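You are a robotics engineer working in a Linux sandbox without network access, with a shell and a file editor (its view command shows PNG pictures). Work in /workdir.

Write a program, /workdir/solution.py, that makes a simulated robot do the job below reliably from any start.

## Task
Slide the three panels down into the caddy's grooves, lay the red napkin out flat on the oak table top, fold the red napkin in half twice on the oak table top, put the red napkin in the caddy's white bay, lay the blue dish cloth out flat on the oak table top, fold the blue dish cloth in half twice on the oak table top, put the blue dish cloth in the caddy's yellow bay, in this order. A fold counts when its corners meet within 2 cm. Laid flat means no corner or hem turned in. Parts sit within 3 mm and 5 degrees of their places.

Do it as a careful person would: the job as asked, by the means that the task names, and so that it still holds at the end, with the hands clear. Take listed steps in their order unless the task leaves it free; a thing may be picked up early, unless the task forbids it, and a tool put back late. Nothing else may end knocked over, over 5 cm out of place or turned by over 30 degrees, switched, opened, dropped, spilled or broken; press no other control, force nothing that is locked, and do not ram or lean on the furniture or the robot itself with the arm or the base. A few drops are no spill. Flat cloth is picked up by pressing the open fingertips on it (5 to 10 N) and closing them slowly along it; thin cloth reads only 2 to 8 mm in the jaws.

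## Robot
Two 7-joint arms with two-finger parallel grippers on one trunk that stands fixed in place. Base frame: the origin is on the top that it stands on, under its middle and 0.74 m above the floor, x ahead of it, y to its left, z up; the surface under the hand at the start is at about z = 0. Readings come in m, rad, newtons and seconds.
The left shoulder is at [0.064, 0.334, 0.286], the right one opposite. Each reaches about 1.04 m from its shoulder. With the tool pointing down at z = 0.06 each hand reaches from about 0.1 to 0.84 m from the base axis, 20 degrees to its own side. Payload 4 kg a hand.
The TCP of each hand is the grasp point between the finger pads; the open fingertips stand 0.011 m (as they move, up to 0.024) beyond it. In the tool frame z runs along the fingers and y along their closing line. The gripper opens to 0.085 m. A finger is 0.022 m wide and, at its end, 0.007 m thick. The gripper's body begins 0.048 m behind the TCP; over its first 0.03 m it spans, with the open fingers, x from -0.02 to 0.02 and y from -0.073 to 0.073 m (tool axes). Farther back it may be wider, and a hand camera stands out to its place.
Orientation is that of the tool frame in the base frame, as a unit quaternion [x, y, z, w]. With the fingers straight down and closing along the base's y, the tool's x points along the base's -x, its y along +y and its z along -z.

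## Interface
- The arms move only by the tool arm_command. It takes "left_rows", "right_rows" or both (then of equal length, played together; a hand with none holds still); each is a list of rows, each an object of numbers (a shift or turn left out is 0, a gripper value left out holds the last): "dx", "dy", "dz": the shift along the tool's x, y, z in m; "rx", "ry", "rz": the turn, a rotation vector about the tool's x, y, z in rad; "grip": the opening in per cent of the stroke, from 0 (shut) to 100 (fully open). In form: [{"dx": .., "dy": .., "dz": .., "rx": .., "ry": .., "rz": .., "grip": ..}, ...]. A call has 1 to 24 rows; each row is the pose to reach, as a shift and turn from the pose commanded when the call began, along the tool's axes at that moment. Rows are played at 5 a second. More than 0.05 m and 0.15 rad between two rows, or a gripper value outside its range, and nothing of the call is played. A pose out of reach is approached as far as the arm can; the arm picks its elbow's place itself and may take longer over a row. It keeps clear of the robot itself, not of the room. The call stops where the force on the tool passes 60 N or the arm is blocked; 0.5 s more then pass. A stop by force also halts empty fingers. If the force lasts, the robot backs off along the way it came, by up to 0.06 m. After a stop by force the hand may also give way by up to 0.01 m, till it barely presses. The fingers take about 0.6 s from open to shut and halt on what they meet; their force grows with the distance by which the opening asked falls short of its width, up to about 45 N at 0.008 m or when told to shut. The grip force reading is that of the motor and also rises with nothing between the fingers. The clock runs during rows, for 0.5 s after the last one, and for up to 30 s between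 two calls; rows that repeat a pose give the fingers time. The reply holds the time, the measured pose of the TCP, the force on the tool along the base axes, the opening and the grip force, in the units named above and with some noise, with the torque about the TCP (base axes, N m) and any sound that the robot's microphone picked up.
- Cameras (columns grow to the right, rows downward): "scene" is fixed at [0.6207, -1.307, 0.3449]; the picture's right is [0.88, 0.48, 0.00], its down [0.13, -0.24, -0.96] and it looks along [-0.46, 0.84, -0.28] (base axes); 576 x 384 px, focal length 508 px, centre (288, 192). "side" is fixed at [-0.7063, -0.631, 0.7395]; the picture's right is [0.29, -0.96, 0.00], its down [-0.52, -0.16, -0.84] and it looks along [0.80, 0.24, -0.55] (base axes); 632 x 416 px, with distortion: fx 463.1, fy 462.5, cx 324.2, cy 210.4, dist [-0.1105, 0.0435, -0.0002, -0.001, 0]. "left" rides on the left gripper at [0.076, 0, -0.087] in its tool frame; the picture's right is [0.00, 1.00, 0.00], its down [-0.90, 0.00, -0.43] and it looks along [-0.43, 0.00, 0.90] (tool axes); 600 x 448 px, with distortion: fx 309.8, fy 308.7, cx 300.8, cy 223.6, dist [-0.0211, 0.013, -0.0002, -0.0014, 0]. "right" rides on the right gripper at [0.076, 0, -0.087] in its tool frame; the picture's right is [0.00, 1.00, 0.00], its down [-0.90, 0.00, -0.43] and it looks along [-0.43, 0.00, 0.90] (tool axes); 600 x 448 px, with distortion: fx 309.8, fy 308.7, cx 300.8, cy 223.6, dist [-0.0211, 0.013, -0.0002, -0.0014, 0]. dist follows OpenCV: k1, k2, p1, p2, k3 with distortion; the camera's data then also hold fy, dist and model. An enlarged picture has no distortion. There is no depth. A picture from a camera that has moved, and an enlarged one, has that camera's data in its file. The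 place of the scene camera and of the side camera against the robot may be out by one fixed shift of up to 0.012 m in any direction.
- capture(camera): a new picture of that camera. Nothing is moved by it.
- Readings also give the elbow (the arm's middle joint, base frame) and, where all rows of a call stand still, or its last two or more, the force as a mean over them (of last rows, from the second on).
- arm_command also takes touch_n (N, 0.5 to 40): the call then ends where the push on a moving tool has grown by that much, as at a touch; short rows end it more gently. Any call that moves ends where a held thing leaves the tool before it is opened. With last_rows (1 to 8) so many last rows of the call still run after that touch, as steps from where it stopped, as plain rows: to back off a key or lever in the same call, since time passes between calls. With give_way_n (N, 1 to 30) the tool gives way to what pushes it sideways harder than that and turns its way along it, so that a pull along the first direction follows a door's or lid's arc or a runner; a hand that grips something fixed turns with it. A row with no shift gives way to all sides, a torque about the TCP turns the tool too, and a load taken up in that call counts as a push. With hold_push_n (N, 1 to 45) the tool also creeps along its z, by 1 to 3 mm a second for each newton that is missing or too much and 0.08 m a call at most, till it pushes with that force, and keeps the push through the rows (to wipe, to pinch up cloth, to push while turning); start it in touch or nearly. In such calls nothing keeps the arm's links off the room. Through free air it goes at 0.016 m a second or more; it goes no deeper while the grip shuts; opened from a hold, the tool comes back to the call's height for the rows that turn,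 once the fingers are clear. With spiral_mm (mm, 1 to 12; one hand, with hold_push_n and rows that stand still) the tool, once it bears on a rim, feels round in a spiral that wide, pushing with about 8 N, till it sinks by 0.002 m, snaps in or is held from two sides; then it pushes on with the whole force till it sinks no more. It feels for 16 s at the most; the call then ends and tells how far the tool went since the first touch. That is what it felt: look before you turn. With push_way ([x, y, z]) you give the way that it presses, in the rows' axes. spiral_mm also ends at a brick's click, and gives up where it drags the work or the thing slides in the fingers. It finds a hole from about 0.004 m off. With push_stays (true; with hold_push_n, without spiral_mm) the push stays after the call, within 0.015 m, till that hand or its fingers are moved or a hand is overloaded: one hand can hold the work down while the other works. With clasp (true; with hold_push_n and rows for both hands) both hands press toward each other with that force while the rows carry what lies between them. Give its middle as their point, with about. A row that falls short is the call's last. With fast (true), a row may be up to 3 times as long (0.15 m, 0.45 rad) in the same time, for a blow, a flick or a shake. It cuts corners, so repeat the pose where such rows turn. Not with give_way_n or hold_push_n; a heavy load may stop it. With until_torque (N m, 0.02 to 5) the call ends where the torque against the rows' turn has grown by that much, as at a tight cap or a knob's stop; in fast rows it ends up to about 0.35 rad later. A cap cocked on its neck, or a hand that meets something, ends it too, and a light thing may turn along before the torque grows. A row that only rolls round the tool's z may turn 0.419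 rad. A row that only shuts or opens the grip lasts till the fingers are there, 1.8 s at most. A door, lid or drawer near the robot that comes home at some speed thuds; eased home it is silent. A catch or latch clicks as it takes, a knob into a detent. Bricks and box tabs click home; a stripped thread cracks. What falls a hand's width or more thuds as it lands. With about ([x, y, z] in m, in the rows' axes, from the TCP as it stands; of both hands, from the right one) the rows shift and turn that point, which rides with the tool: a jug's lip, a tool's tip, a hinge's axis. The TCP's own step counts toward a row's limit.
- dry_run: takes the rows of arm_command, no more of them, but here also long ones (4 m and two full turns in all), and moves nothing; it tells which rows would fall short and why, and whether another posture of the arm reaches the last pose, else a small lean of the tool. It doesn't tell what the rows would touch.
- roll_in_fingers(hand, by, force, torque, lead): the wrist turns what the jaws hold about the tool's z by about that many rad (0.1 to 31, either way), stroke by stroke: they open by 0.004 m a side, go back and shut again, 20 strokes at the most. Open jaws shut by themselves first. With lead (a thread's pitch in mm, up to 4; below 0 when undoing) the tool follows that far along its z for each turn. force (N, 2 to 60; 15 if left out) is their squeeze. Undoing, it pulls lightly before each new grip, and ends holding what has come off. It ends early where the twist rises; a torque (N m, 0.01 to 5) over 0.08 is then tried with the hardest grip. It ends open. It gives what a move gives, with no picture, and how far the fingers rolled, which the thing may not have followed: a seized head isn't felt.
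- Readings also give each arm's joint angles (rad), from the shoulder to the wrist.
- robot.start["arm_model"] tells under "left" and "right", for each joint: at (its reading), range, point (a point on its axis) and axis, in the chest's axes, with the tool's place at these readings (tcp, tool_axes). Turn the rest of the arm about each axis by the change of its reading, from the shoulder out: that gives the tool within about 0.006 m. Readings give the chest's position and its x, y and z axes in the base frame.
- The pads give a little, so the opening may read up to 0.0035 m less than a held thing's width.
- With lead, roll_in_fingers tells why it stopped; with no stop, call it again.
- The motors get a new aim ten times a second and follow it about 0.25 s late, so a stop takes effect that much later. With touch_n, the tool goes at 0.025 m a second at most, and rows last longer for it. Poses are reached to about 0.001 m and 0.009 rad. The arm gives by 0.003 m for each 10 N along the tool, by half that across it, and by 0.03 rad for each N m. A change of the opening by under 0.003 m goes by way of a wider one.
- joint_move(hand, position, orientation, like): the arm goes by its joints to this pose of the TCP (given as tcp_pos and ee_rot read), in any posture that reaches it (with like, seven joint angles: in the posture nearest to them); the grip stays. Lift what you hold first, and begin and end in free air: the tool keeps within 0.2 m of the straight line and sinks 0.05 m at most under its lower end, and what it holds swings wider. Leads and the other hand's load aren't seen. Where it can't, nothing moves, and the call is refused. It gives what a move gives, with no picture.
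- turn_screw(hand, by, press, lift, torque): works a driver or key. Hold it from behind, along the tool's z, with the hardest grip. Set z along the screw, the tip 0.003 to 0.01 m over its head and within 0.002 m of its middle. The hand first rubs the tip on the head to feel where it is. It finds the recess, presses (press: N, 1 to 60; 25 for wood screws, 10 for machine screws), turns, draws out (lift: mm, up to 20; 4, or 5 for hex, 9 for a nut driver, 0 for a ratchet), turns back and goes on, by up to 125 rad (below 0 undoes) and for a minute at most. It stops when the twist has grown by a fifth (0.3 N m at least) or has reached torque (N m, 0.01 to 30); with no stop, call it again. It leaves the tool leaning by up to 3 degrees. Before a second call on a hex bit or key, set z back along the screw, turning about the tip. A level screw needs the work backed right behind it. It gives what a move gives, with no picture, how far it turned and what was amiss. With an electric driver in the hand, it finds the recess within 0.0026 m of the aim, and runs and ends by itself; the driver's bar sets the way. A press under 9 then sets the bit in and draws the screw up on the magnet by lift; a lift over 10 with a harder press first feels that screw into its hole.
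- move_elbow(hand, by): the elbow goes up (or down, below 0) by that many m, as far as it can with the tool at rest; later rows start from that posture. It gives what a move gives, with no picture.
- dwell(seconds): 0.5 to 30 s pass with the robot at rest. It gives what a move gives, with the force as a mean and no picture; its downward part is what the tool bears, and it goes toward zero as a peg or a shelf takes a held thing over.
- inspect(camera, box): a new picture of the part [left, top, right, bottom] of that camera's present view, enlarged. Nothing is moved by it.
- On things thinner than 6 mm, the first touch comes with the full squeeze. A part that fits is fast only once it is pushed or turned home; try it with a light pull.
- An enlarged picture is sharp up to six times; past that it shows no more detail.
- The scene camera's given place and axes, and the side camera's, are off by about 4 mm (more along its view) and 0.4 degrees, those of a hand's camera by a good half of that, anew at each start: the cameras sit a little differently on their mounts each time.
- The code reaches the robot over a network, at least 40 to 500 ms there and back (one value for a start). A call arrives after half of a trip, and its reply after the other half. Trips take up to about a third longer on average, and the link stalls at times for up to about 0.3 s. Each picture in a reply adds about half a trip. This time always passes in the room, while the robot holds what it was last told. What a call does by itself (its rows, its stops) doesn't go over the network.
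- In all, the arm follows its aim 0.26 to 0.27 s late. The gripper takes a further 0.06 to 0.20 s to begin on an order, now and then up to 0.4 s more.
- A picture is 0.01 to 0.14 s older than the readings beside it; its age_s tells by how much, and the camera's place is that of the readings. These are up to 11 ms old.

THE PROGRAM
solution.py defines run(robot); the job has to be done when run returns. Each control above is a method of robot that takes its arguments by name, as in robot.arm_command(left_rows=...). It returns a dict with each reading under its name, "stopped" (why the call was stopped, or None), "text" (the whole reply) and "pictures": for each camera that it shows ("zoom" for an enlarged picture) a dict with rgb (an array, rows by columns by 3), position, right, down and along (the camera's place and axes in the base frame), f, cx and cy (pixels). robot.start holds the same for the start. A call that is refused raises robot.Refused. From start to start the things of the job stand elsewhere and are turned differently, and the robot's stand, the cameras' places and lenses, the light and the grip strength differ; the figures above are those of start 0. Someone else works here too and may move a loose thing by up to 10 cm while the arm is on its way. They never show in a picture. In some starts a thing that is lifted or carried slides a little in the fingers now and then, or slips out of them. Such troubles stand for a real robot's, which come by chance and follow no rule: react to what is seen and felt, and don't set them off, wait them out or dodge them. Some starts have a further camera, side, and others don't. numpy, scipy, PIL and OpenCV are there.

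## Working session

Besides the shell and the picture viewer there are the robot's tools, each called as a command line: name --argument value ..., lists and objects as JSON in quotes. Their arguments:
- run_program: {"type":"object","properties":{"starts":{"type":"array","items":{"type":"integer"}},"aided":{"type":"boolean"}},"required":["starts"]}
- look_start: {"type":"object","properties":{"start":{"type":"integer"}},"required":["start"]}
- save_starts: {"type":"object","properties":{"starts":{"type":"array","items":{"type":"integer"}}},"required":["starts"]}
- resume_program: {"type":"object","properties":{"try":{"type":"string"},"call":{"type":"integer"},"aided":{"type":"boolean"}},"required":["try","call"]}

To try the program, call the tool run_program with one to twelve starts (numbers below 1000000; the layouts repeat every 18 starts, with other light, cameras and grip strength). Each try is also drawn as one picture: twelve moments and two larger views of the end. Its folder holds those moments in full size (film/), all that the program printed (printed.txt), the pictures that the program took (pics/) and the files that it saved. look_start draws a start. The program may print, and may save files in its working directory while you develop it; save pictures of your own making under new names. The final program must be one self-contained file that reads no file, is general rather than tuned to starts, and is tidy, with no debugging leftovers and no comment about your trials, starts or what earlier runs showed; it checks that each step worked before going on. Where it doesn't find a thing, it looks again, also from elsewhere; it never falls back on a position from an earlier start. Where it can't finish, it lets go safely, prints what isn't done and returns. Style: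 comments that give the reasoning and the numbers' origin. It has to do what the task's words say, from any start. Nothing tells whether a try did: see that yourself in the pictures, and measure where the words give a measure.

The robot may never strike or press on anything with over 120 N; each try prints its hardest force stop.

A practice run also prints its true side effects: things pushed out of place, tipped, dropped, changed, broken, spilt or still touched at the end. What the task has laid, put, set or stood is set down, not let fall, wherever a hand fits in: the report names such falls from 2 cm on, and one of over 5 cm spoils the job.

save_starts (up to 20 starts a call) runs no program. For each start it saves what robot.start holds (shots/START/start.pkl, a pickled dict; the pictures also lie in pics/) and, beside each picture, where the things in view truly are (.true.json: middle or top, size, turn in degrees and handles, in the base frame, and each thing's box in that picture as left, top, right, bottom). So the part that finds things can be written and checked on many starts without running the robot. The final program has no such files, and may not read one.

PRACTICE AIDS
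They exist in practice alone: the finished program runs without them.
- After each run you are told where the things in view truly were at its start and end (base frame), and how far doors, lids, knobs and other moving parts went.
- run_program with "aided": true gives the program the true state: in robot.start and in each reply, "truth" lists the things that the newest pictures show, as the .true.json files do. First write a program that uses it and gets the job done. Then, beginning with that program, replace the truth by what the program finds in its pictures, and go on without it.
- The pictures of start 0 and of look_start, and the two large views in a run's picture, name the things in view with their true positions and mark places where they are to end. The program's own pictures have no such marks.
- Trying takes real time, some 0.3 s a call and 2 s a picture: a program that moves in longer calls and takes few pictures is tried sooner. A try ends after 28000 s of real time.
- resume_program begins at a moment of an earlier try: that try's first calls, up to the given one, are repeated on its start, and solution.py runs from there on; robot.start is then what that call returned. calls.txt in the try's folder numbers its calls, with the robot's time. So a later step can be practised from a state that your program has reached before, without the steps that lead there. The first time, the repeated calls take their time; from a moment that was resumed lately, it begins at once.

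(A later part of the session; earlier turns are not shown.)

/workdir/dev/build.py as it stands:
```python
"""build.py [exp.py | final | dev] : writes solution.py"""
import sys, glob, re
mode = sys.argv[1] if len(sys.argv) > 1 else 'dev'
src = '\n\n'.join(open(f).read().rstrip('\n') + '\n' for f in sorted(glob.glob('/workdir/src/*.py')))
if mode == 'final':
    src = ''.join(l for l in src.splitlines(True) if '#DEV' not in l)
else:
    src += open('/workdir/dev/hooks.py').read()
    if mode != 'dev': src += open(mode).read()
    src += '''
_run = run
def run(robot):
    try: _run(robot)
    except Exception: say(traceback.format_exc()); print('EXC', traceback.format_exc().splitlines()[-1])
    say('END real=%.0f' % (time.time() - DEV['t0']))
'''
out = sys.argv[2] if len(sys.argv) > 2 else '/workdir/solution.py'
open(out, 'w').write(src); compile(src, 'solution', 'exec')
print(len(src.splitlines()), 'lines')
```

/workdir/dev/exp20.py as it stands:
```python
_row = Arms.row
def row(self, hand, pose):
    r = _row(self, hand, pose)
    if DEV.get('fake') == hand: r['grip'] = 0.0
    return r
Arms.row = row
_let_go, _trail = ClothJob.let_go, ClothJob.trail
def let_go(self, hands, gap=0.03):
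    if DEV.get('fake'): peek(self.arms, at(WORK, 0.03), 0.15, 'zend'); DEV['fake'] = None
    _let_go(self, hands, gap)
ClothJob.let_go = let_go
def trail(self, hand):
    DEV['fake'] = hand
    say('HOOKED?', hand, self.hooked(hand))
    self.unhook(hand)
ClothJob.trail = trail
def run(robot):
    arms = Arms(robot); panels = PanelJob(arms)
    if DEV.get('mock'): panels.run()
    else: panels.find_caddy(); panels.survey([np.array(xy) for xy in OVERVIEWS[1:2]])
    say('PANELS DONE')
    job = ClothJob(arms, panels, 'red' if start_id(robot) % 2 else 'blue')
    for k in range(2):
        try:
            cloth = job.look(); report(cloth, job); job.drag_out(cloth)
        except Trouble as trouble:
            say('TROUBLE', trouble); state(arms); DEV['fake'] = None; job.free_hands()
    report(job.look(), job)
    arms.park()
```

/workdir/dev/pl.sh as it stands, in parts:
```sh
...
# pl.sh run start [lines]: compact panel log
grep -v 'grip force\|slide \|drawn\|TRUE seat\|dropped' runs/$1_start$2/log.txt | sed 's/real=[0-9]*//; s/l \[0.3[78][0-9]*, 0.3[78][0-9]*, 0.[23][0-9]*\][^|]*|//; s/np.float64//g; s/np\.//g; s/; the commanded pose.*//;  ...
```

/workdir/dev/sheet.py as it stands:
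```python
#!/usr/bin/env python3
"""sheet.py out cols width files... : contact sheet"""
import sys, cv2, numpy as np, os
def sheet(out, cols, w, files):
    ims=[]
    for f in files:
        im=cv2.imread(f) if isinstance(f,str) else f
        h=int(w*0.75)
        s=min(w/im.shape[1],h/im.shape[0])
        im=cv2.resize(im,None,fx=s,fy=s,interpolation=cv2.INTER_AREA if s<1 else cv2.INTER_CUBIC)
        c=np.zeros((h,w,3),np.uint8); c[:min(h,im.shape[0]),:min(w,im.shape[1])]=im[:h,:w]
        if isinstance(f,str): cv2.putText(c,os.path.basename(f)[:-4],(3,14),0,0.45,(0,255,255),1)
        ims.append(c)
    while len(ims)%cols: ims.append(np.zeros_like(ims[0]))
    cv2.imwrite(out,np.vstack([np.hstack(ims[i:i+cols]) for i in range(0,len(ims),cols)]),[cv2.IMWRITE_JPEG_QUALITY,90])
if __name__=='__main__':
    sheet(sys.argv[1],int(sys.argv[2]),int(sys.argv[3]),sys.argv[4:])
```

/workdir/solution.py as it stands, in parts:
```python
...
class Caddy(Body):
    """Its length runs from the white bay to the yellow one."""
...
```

```bash
cd /workdir; cat dev/pre.txt; cat > dev/mk.sh <<'EOF'
#!/bin/bash
# mk.sh : kinematic mock of solution.py
cd /workdir
P=$(ls runs/021_start60/p0*.pkl | grep -v 'look\|zhover')
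W=${W:-0.003} PRE="$(cat dev/pre.txt)
Caddy.edge_points = lambda *a: (0,0,0,1)
$EXTRA" timeout 550 python3 dev/mock.py 6 $P | tail -${N:-5}
echo troubles: $(grep -c TROUBLE /tmp/mock/log.txt)
EOF
chmod +x dev/mk.sh; dev/mk.sh; tail -20 /tmp/mock/log.txt | cut -c1-200
```

```text
def _r(self): self.caddy = Caddy([0.19, -0.545], 0.1); self.filled = {-1, 0, 1}; self.stand = Stand([0.08, -0.82], 0)
PanelJob.run = _r
PanelJob.look_at_caddy = lambda s: None
    raise GiveUp('the caddy is not to be seen')
sol.GiveUp: the caddy is not to be seen

#22 t=36 END real=1

troubles: 0
#22 t=36 Traceback (most recent call last):
  File "/workdir/solution.py", line 1864, in run
    try: _run(robot)
         ~~~~^^^^^^^
  File "/workdir/solution.py", line 1851, in run
    else: panels.find_caddy(); panels.survey([np.array(xy) for xy in OVERVIEWS[1:2]])
          ~~~~~~~~~~~~~~~~~^^
  File "/workdir/solution.py", line 855, in find_caddy
    raise GiveUp('the caddy is not to be seen')
sol.GiveUp: the caddy is not to be seen

#22 t=36 END real=1
```

```bash
cd /workdir; EXTRA="DEV['mock']=1" dev/mk.sh; tail -30 /tmp/mock/log.txt | cut -c1-170
```

```text
    raise GiveUp('it is not to be seen')
sol.GiveUp: it is not to be seen

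#27 t=48 END real=1

troubles: 0
#0 t=0 PANELS DONE
#27 t=48 Traceback (most recent call last):
  File "/workdir/solution.py", line 1864, in run
    try: _run(robot)
         ~~~~^^^^^^^
  File "/workdir/solution.py", line 1856, in run
    cloth = job.look(); report(cloth, job); job.drag_out(cloth)
  File "/workdir/solution.py", line 1250, in look
    raise GiveUp('it is not to be seen')
sol.GiveUp: it is not to be seen

#27 t=48 END real=1
```

```bash
cd /workdir; sed -i "s/'red' if start_id(robot) % 2 else 'blue'/'red' if start_id(robot) % 2 or DEV.get('mock') else 'blue'/" dev/exp20.py; python3 dev/build.py dev/exp20.py; EXTRA="DEV['mock']=1" dev/mk.sh; tail -30 /tmp/mock/log.txt | cut -c1-170
```

```text
1866 lines
#39 t=78 HOOKED? right True
#48 t=101 pulled False real=1 l [0.41, 0.0, 0.025] w0.0100 F[0.4, 0.9, -0.4] j-0.1 | r [0.41, -0.143, 0.127] w0.0030 F[0.6, -0.1, 0.5] j0.6
#54 t=109 RESULT 014_red folds -1 A728 s 269 264 271 276 m 20 4 2 3 b 24 8 12 9 g2
#55 t=112 END real=1

troubles: 0
#0 t=0 PANELS DONE
#7 t=14 RESULT 002_red folds -1 A214 
#11 t=23 pinched real=0 l [0.354, 0.188, 0.028] w0.0030 F[0.4, 0.9, -0.4] j-0.1 | r [0.42, -0.3, 0.3] w0.0850 F[0.6, -0.1, 0.5] j0.6
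#14 t=29 hook share left 0.09919090231170768
#16 t=34 hook share left 0.09919090231170768
#16 t=34 HOOKED? left True
#24 t=53 pulled False real=0 l [0.41, 0.143, 0.127] w0.0030 F[0.4, 0.9, -0.4] j-0.1 | r [0.41, 0.0, 0.025] w0.0100 F[0.6, -0.1, 0.5] j0.6
#30 t=60 RESULT 008_red folds -1 A422 
#34 t=69 pinched real=1 l [0.4, 0.24, 0.3] w0.0850 F[0.4, 0.9, -0.4] j-0.1 | r [0.384, -0.193, 0.028] w0.0030 F[0.6, -0.1, 0.5] j0.6
#37 t=73 hook share right 0.19014914243102163
#39 t=78 hook share right 0.19014914243102163
#39 t=78 HOOKED? right True
#48 t=101 pulled False real=1 l [0.41, 0.0, 0.025] w0.0100 F[0.4, 0.9, -0.4] j-0.1 | r [0.41, -0.143, 0.127] w0.0030 F[0.6, -0.1, 0.5] j0.6
#54 t=109 RESULT 014_red folds -1 A728 s 269 264 271 276 m 20 4 2 3 b 24 8 12 9 g2
#55 t=112 END real=1
```

run_program --starts '[0,1,2,3]'

```text
start 0: the program ran to its end; ended at 215 s after 98 calls; force stops 0; side effects: none; picture: runs/025_start0/film.png
truly, at the start (base frame, m): linen caddy middle [0.188, -0.547, 0.02], turned -83.0 degrees; caddy panel middle [0.091, -0.759, 0.043], turned -19.0 degrees; caddy panel middle [0.076, -0.802, 0.043], turned -19.0 degrees; caddy panel middle [0.061, -0.846, 0.043], turned -19.0 degrees; red napkin middle [0.369, 0.272, 0.014]; oak table top top [0.33, -0.28, 0.0], turned 90.0 degrees; caddy's white bay top [0.091, -0.56, 0.008], turned -83.0 degrees; blue dish cloth middle [0.403, -0.829, 0.019]; caddy's yellow bay top [0.285, -0.535, 0.008], turned -83.0 degrees
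truly, at the end (base frame, m): linen caddy middle [0.188, -0.547, 0.02], turned -83.0 degrees; caddy panel middle [0.091, -0.759, 0.043], turned -19.0 degrees; caddy panel middle [0.076, -0.802, 0.043], turned -19.0 degrees; caddy panel middle [0.061, -0.846, 0.043], turned -19.0 degrees; red napkin middle [0.369, 0.272, 0.014]; oak table top top [0.33, -0.28, 0.0], turned 90.0 degrees; caddy's white bay top [0.091, -0.56, 0.008], turned -83.0 degrees; blue dish cloth middle [0.416, -0.004, 0.014]; caddy's yellow bay top [0.285, -0.535, 0.008], turned -83.0 degrees
truly, parts that move: door lever turns from 0 (shut) to 40 (open) degrees: -0 at the start, -0 to -0 on the way, -0 at the end

start 1: the program ran to its end; ended at 208 s after 92 calls; force stops 0; side effects: none; picture: runs/025_start1/film.png
truly, at the start (base frame, m): linen caddy middle [0.19, -0.547, 0.02], turned -84.0 degrees; caddy panel middle [0.091, -0.776, 0.043], turned 9.0 degrees; caddy panel middle [0.098, -0.821, 0.043], turned 9.0 degrees; caddy panel middle [0.105, -0.867, 0.043], turned 9.0 degrees; red napkin middle [0.362, 0.302, 0.015]; oak table top top [0.33, -0.28, 0.0], turned 90.0 degrees; caddy's white bay top [0.093, -0.557, 0.008], turned -84.0 degrees; blue dish cloth middle [0.375, -0.843, 0.019]; caddy's yellow bay top [0.287, -0.537, 0.008], turned -84.0 degrees
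truly, at the end (base frame, m): linen caddy middle [0.19, -0.547, 0.02], turned -84.0 degrees; caddy panel middle [0.091, -0.776, 0.043], turned 9.0 degrees; caddy panel middle [0.098, -0.821, 0.043], turned 9.0 degrees; caddy panel middle [0.105, -0.867, 0.043], turned 9.0 degrees; red napkin middle [0.404, 0.034, 0.01]; oak table top top [0.33, -0.28, 0.0], turned 90.0 degrees; caddy's white bay top [0.093, -0.557, 0.008], turned -84.0 degrees; blue dish cloth middle [0.375, -0.843, 0.019]; caddy's yellow bay top [0.287, -0.537, 0.008], turned -84.0 degrees
truly, parts that move: door lever turns from 0 (shut) to 40 (open) degrees: -0 at the start, -0 to -0 on the way, -0 at the end

start 2: the program ran to its end; ended at 208 s after 97 calls; force stops 0; side effects: none; picture: runs/025_start2/film.png
truly, at the start (base frame, m): linen caddy middle [0.203, -0.557, 0.02], turned -81.0 degrees; caddy panel middle [0.105, -0.768, 0.043], turned -2.0 degrees; caddy panel middle [0.104, -0.814, 0.043], turned -2.0 degrees; caddy panel middle [0.102, -0.86, 0.043], turned -2.0 degrees; red napkin middle [0.389, 0.311, 0.014]; oak table top top [0.33, -0.28, 0.0], turned 90.0 degrees; caddy's white bay top [0.106, -0.572, 0.008], turned -81.0 degrees; blue dish cloth middle [0.337, -0.821, 0.017]; caddy's yellow bay top [0.299, -0.543, 0.008], turned -81.0 degrees; slotted stand middle [0.104, -0.814, 0.012], turned -92.0 degrees
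truly, at the end (base frame, m): linen caddy middle [0.203, -0.557, 0.02], turned -81.0 degrees; caddy panel middle [0.105, -0.768, 0.043], turned -2.0 degrees; caddy panel middle [0.104, -0.814, 0.043], turned -2.0 degrees; caddy panel middle [0.102, -0.86, 0.043], turned -2.0 degrees; red napkin middle [0.389, 0.311, 0.014]; oak table top top [0.33, -0.28, 0.0], turned 90.0 degrees; caddy's white bay top [0.106, -0.572, 0.008], turned -81.0 degrees; blue dish cloth middle [0.448, -0.007, 0.011]; caddy's yellow bay top [0.299, -0.543, 0.008], turned -81.0 degrees
truly, parts that move: door lever turns from 0 (shut) to 40 (open) degrees: -0 at the start, -0 to -0 on the way, -0 at the end; white praline box inner wall turns from 90 (shut) to 0 (open) degrees: 0 at the start, 0 to 0 on the way, 0 at the end; white praline box wall top turns from 90 (shut) to 0 (open) degrees: -0 at the start, -0 to -0 on the way, -0 at the end; white praline box front wall turns from 90 (shut) to 0 (open) degrees: -0 at the start, -0 to -0 on the way, -0 at the end

start 3: the program ran to its end; ended at 192 s after 93 calls; force stops 0; side effects: none; picture: runs/025_start3/film.png
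truly, at the start (base frame, m): linen caddy middle [0.165, -0.546, 0.02], turned -90.0 degrees; caddy panel middle [0.071, -0.73, 0.043], turned 18.0 degrees; caddy panel middle [0.085, -0.774, 0.043], turned 18.0 degrees; caddy panel middle [0.099, -0.818, 0.043], turned 18.0 degrees; red napkin middle [0.329, 0.259, 0.014]; oak table top top [0.33, -0.23, 0.0], turned 90.0 degrees; caddy's white bay top [0.068, -0.547, 0.008], turned -90.0 degrees; blue dish cloth middle [0.364, -0.823, 0.017]; caddy's yellow bay top [0.263, -0.546, 0.008], turned -90.0 degrees
truly, at the end (base frame, m): linen caddy middle [0.165, -0.546, 0.02], turned -90.0 degrees; caddy panel middle [0.071, -0.73, 0.043], turned 18.0 degrees; caddy panel middle [0.085, -0.774, 0.043], turned 18.0 degrees; caddy panel middle [0.099, -0.818, 0.043], turned 18.0 degrees; red napkin middle [0.385, 0.006, 0.01]; oak table top top [0.33, -0.23, 0.0], turned 90.0 degrees; caddy's white bay top [0.068, -0.547, 0.008], turned -90.0 degrees; blue dish cloth middle [0.364, -0.823, 0.017]; caddy's yellow bay top [0.263, -0.546, 0.008], turned -90.0 degrees
truly, parts that move: door lever turns from 0 (shut) to 40 (open) degrees: -0 at the start, -0 to -0 on the way, -0 at the end
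```

```bash
cd /workdir; for s in 0 1 2 3; do echo == $s; grep -v 'pinched' runs/025_start$s/log.txt | sed 's/real=[0-9]* //; s/ j[-0-9.]*//g' | cut -c1-200; done; python3 dev/sheet.py dev/v/a.jpg 6 320 $(ls runs/025_start[01]/x*_z*.jpg runs/025_start[01]/x*hook.jpg | sort | head -36)
```

```text
== 0
#13 t=27 survey [0.2, -0.8] 3 []
#13 t=27 PANELS DONE
#26 t=48 RESULT 008_blue folds -1 A243 
#33 t=64 hook share right 0.08285607755406413
#35 t=68 hook share right 0.07652125279642058
#35 t=68 HOOKED? right True
#44 t=89 pulled True l [0.415, -0.007, 0.029] w0.0068 F[-0.4, -5.7, 21.5] | r [0.408, -0.094, 0.074] w0.0015 F[-0.7, 3.3, -2.2]
#46 t=95 rolled l [0.415, -0.006, 0.029] w0.0068 F[-0.1, -5.3, 24.3] | r [0.408, -0.095, 0.074] w0.0015 F[-0.3, 2.1, -2.1]
#47 t=96 pulled True l [0.415, -0.008, 0.029] w0.0065 F[0.4, -7.9, 21.7] | r [0.407, -0.096, 0.079] w0.0015 F[-0.4, 3.9, -2.3]
#49 t=102 rolled l [0.415, -0.008, 0.029] w0.0065 F[-0.9, -6.3, 24.6] | r [0.406, -0.096, 0.079] w0.0015 F[0.5, 3.5, -2.2]
#50 t=104 pulled True l [0.415, -0.009, 0.029] w0.0065 F[-0.9, -8.4, 24.7] | r [0.406, -0.098, 0.081] w0.0015 F[-0.7, 4.3, -3.9]
#52 t=109 rolled l [0.415, -0.009, 0.029] w0.0065 F[-0.4, -7.1, 25.1] | r [0.407, -0.098, 0.08] w0.0015 F[-0.2, 3.9, -3.9]
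#53 t=110 pulled True l [0.415, -0.009, 0.029] w0.0065 F[-0.4, -8.5, 23.8] | r [0.406, -0.098, 0.082] w0.0015 F[-0.2, 5.5, -4.7]
#55 t=116 rolled l [0.415, -0.009, 0.029] w0.0065 F[0.1, -8.6, 24.3] | r [0.406, -0.098, 0.082] w0.0015 F[-0.8, 4.1, -3.5]
#58 t=124 TROUBLE a hand fell short
#58 t=124  l [0.414, -0.002, 0.156] w0.0295 F[0.1, -0.6, -0.5] | r [0.41, -0.088, 0.17] w0.0296 F[-0.1, -0.3, -0.6]
#62 t=132 RESULT 017_blue folds -1 A197 
#69 t=152 hook share left 0.2314392244593587
#71 t=157 hook share left 0.23680089485458614
#71 t=157 HOOKED? left True
#79 t=173 pulled True l [0.408, 0.092, 0.066] w0.0032 F[0.3, -2.5, -3.2] | r [0.414, 0.007, 0.029] w0.0101 F[-1.6, 5.3, 24.0]
#81 t=178 rolled l [0.409, 0.092, 0.066] w0.0032 F[1.6, -1.2, -2.5] | r [0.414, 0.007, 0.029] w0.0101 F[-1.3, 4.7, 25.0]
#82 t=180 pulled True l [0.409, 0.094, 0.069] w0.0032 F[-0.3, -3.0, -3.7] | r [0.414, 0.008, 0.029] w0.0101 F[-1.2, 6.7, 24.1]
#84 t=185 rolled l [0.409, 0.094, 0.068] w0.0032 F[0.3, -2.4, -3.2] | r [0.414, 0.009, 0.029] w0.0101 F[-2.1, 7.5, 24.2]
#85 t=187 pulled True l [0.408, 0.094, 0.07] w0.0032 F[0.3, -4.3, -5.3] | r [0.414, 0.009, 0.029] w0.0101 F[-1.7, 7.7, 24.6]
#87 t=192 rolled l [0.409, 0.095, 0.07] w0.0032 F[1.0, -3.7, -2.8] | r [0.414, 0.009, 0.029] w0.0101 F[-1.1, 8.5, 24.2]
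#88 t=194 pulled True l [0.408, 0.095, 0.07] w0.0032 F[-0.1, -3.1, -4.7] | r [0.414, 0.009, 0.029] w0.0101 F[-1.0, 8.5, 23.0]
#90 t=199 rolled l [0.408, 0.096, 0.07] w0.0032 F[0.3, -4.2, -3.9] | r [0.414, 0.009, 0.029] w0.0101 F[-1.0, 7.4, 23.8]
#93 t=203 TROUBLE a hand fell short
#93 t=203  l [0.411, 0.089, 0.17] w0.0298 F[0.3, 0.6, 0.2] | r [0.412, 0.002, 0.155] w0.0301 F[0.2, 0.4, -0.6]
#97 t=211 RESULT 026_blue folds -1 A166 
#98 t=215 END real=652
== 1
#5 t=16 UNTWIST right [0.904, -0.719, 1.176, 1.511, 0.485, 1.913, 1.752]
#6 t=22 UNTWISTED [-1.18, 0.087, 0.065, 1.487, -0.096, 1.744, 2.653]
#14 t=33 survey [0.2, -0.8] 3 []
#14 t=33 PANELS DONE
#21 t=45 RESULT 006_red folds -1 A221 
#28 t=60 hook share left 0.20407531692766592
#30 t=65 hook share left 0.19807979120059657
#30 t=65 HOOKED? left True
#38 t=82 pulled True l [0.409, 0.103, 0.082] w0.0019 F[0.0, -2.9, -1.9] | r [0.412, 0.008, 0.026] w0.0103 F[-1.0, 4.8, 23.9]
#40 t=88 rolled l [0.409, 0.104, 0.081] w0.0019 F[-0.1, -2.7, -1.2] | r [0.412, 0.008, 0.026] w0.0103 F[-1.9, 5.0, 24.5]
#41 t=90 pulled True l [0.407, 0.105, 0.084] w0.0019 F[-1.1, -2.7, -3.4] | r [0.413, 0.01, 0.026] w0.0110 F[-0.6, 7.9, 23.7]
#43 t=95 rolled l [0.409, 0.106, 0.084] w0.0019 F[0.1, -3.6, -3.4] | r [0.413, 0.01, 0.026] w0.0110 F[-0.2, 7.7, 24.5]
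#44 t=97 pulled True l [0.408, 0.106, 0.085] w0.0019 F[0.2, -4.5, -3.5] | r [0.413, 0.01, 0.026] w0.0110 F[-1.1, 9.1, 24.6]
#46 t=102 rolled l [0.408, 0.106, 0.085] w0.0019 F[-0.7, -4.9, -4.3] | r [0.412, 0.01, 0.026] w0.0066 F[-0.7, 8.5, 23.9]
#47 t=104 pulled True l [0.408, 0.107, 0.086] w0.0019 F[-0.1, -4.6, -4.4] | r [0.413, 0.01, 0.026] w0.0066 F[-0.3, 7.9, 23.8]
#49 t=110 rolled l [0.409, 0.106, 0.086] w0.0019 F[0.3, -4.4, -4.1] | r [0.413, 0.01, 0.026] w0.0066 F[-0.8, 7.4, 23.4]
#52 t=119 TROUBLE a hand fell short
#52 t=119  l [0.41, 0.089, 0.171] w0.0300 F[-1.0, -0.3, 0.2] | r [0.412, 0.002, 0.154] w0.0297 F[0.9, 0.1, 0.3]
#56 t=126 RESULT 015_red folds -1 A259 
#63 t=143 hook share right 0.12672632363907532
#65 t=148 hook share right 0.11176360924683072
#65 t=148 HOOKED? right True
#74 t=169 pulled True l [0.414, -0.007, 0.027] w0.0098 F[-0.5, -5.7, 21.5] | r [0.408, -0.095, 0.072] w0.0016 F[0.1, 1.5, -1.9]
#76 t=174 rolled l [0.415, -0.007, 0.027] w0.0098 F[-0.7, -5.5, 23.4] | r [0.409, -0.096, 0.071] w0.0016 F[0.7, 1.8, -1.5]
#77 t=176 pulled True l [0.415, -0.008, 0.026] w0.0099 F[-0.2, -6.5, 22.6] | r [0.407, -0.098, 0.076] w0.0016 F[0.2, 3.0, -4.0]
#79 t=182 rolled l [0.415, -0.008, 0.026] w0.0099 F[-2.3, -6.7, 25.3] | r [0.408, -0.098, 0.075] w0.0016 F[0.4, 1.5, -0.6]
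#80 t=183 pulled True l [0.415, -0.009, 0.027] w0.0097 F[-2.1, -7.7, 24.7] | r [0.408, -0.1, 0.078] w0.0016 F[0.7, 3.4, -4.4]
#82 t=189 rolled l [0.415, -0.009, 0.027] w0.0097 F[-0.9, -7.8, 24.6] | r [0.409, -0.101, 0.078] w0.0016 F[0.3, 4.2, -3.3]
#83 t=190 pulled True l [0.415, -0.01, 0.026] w0.0101 F[-0.7, -8.9, 23.4] | r [0.408, -0.101, 0.08] w0.0016 F[0.2, 4.7, -4.3]
#85 t=196 rolled l [0.414, -0.01, 0.026] w0.0101 F[-0.9, -9.4, 24.8] | r [0.409, -0.103, 0.079] w0.0016 F[1.2, 4.8, -3.7]
#91 t=205 RESULT 024_red folds -1 A197 
#92 t=208 END real=605
== 2
#13 t=26 survey [0.2, -0.8] 3 []
#13 t=26 PANELS DONE
#26 t=46 RESULT 008_blue folds -1 A306 
#33 t=62 hook share right 0.1789746457867263
#35 t=67 hook share right 0.20745339299030574
#35 t=67 HOOKED? right True
#44 t=85 pulled True l [0.414, -0.007, 0.026] w0.0104 F[0.2, -6.4, 23.2] | r [0.408, -0.09, 0.063] w0.0024 F[0.3, 2.0, -3.7]
#46 t=90 rolled l [0.414, -0.007, 0.026] w0.0106 F[-0.1, -6.0, 23.1] | r [0.408, -0.09, 0.064] w0.0024 F[-0.5, 2.8, -4.7]
#47 t=92 pulled True l [0.413, -0.008, 0.026] w0.0104 F[-2.3, -7.9, 23.3] | r [0.407, -0.095, 0.071] w0.0024 F[-0.2, 3.9, -4.1]
#49 t=98 rolled l [0.413, -0.008, 0.026] w0.0104 F[-1.6, -7.5, 23.6] | r [0.409, -0.096, 0.071] w0.0024 F[0.0, 4.6, -4.7]
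#50 t=99 pulled True l [0.413, -0.008, 0.026] w0.0104 F[-0.8, -7.2, 23.8] | r [0.408, -0.096, 0.072] w0.0024 F[0.0, 4.5, -4.2]
#52 t=104 rolled l [0.413, -0.008, 0.026] w0.0104 F[-1.8, -8.5, 24.4] | r [0.408, -0.096, 0.071] w0.0024 F[-0.5, 4.3, -5.4]
#53 t=106 pulled True l [0.413, -0.008, 0.026] w0.0109 F[-0.9, -8.0, 22.5] | r [0.407, -0.096, 0.072] w0.0024 F[-0.9, 4.7, -4.8]
#55 t=111 rolled l [0.413, -0.008, 0.026] w0.0109 F[-1.7, -8.4, 23.3] | r [0.408, -0.097, 0.071] w0.0024 F[0.6, 3.1, -4.8]
#61 t=124 RESULT 017_blue folds -1 A284 
#68 t=142 hook share left 0.2421737509321402
#70 t=147 hook share left 0.28524235645041013
#70 t=147 HOOKED? left True
#78 t=162 pulled True l [0.408, 0.095, 0.071] w0.0023 F[0.1, -2.6, -2.8] | r [0.413, 0.008, 0.027] w0.0112 F[-2.0, 5.0, 24.1]
#80 t=167 rolled l [0.409, 0.095, 0.071] w0.0023 F[0.6, -0.9, -1.0] | r [0.413, 0.008, 0.027] w0.0112 F[-3.4, 4.7, 22.9]
#81 t=169 pulled True l [0.408, 0.101, 0.078] w0.0023 F[0.4, -1.9, -4.3] | r [0.412, 0.008, 0.026] w0.0112 F[-2.8, 5.5, 23.5]
#83 t=174 rolled l [0.409, 0.1, 0.078] w0.0023 F[0.7, -1.8, -3.1] | r [0.412, 0.008, 0.026] w0.0112 F[-2.1, 5.7, 23.5]
#84 t=176 pulled True l [0.408, 0.104, 0.083] w0.0023 F[0.0, -4.3, -6.5] | r [0.413, 0.009, 0.026] w0.0110 F[-1.0, 6.6, 23.3]
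#86 t=181 rolled l [0.408, 0.104, 0.082] w0.0023 F[0.0, -4.6, -5.7] | r [0.413, 0.009, 0.026] w0.0110 F[-2.4, 4.7, 25.0]
#87 t=183 pulled True l [0.408, 0.106, 0.085] w0.0023 F[0.7, -4.8, -6.8] | r [0.414, 0.011, 0.026] w0.0110 F[-2.3, 9.1, 23.7]
#89 t=188 rolled l [0.409, 0.106, 0.084] w0.0023 F[1.5, -4.6, -6.6] | r [0.414, 0.011, 0.026] w0.0110 F[-2.2, 9.0, 24.7]
#92 t=196 TROUBLE a hand fell short
#92 t=196  l [0.41, 0.088, 0.17] w0.0303 F[-0.1, 0.1, 0.3] | r [0.413, 0.003, 0.155] w0.0303 F[1.6, 1.2, 0.0]
#96 t=205 RESULT 026_blue folds -1 A278 
#97 t=208 END real=570
== 3
#2 t=8 UNTWIST right [0.164, -0.307, 0.806, 1.41, 0.384, 1.799, -0.824]
#3 t=13 UNTWISTED [-1.133, -0.143, -0.031, 1.388, 0.091, 1.717, -0.447]
#14 t=29 survey [0.2, -0.8] 3 []
#14 t=29 PANELS DONE
#21 t=42 RESULT 006_red folds -1 A238 
#28 t=55 hook share left 0.3211633109619687
#30 t=60 hook share left 0.2890976882923192
#30 t=60 HOOKED? left True
#38 t=75 pulled True l [0.408, 0.105, 0.08] w0.0015 F[0.6, -2.8, -3.4] | r [0.413, 0.007, 0.027] w0.0094 F[-0.7, 3.5, 23.9]
#40 t=80 rolled l [0.41, 0.105, 0.08] w0.0015 F[0.1, -1.2, -2.6] | r [0.413, 0.007, 0.027] w0.0099 F[-1.2, 3.7, 23.3]
#41 t=82 pulled True l [0.408, 0.108, 0.084] w0.0015 F[0.3, -4.0, -4.5] | r [0.413, 0.009, 0.027] w0.0099 F[-1.1, 6.9, 23.0]
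#43 t=88 rolled l [0.409, 0.108, 0.084] w0.0015 F[-0.2, -4.8, -4.8] | r [0.413, 0.009, 0.027] w0.0099 F[-1.5, 6.7, 24.5]
#44 t=89 pulled True l [0.408, 0.109, 0.085] w0.0015 F[0.0, -4.0, -4.9] | r [0.413, 0.01, 0.027] w0.0099 F[-1.6, 8.4, 23.5]
#46 t=94 rolled l [0.41, 0.109, 0.085] w0.0015 F[0.5, -4.5, -6.1] | r [0.413, 0.01, 0.027] w0.0099 F[-2.2, 7.4, 23.7]
#47 t=96 pulled True l [0.408, 0.11, 0.086] w0.0015 F[0.6, -4.3, -6.1] | r [0.414, 0.01, 0.027] w0.0099 F[-1.6, 8.8, 24.4]
#49 t=101 rolled l [0.408, 0.11, 0.085] w0.0015 F[-0.4, -5.0, -6.8] | r [0.414, 0.01, 0.027] w0.0099 F[-1.0, 8.6, 24.7]
#52 t=105 TROUBLE a hand fell short
#52 t=105  l [0.411, 0.087, 0.168] w0.0304 F[0.2, -0.4, -0.5] | r [0.411, 0.001, 0.157] w0.0298 F[-0.5, -0.2, 0.2]
#56 t=111 RESULT 015_red folds -1 A272 
#63 t=126 hook share right 0.19789336316181955
#65 t=131 hook share right 0.2287994034302759
#65 t=131 HOOKED? right True
#74 t=152 pulled True l [0.414, -0.009, 0.025] w0.0099 F[-0.4, -4.8, 23.7] | r [0.408, -0.123, 0.105] w0.0018 F[0.7, 4.6, -4.7]
#76 t=157 rolled l [0.414, -0.009, 0.025] w0.0106 F[-1.7, -4.9, 25.5] | r [0.408, -0.124, 0.105] w0.0018 F[-0.8, 4.7, -4.0]
#77 t=160 pulled True l [0.414, -0.013, 0.024] w0.0121 F[-1.1, -9.5, 24.4] | r [0.409, -0.131, 0.115] w0.0018 F[0.6, 6.4, -6.1]
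#79 t=165 rolled l [0.414, -0.013, 0.024] w0.0121 F[-1.4, -9.8, 24.6] | r [0.41, -0.132, 0.114] w0.0018 F[0.2, 6.1, -6.8]
#80 t=166 pulled True l [0.414, -0.014, 0.024] w0.0121 F[-0.7, -10.6, 23.6] | r [0.408, -0.133, 0.116] w0.0018 F[1.3, 7.8, -7.1]
#82 t=172 rolled l [0.414, -0.013, 0.024] w0.0121 F[-1.2, -10.7, 24.5] | r [0.41, -0.134, 0.115] w0.0018 F[0.1, 7.7, -8.3]
#83 t=173 pulled True l [0.414, -0.014, 0.024] w0.0121 F[-0.1, -11.0, 22.9] | r [0.408, -0.134, 0.117] w0.0018 F[0.1, 8.1, -8.9]
#85 t=178 rolled l [0.414, -0.014, 0.024] w0.0121 F[-0.9, -11.7, 23.7] | r [0.41, -0.134, 0.117] w0.0018 F[0.5, 8.5, -8.4]
#88 t=182 TROUBLE a hand fell short
#88 t=182  l [0.41, -0.004, 0.154] w0.0302 F[-0.6, 0.6, -0.1] | r [0.411, -0.089, 0.169] w0.0296 F[0.2, 0.3, 0.3]
#92 t=189 RESULT 024_red folds -1 A382 
#93 t=192 END real=540
```

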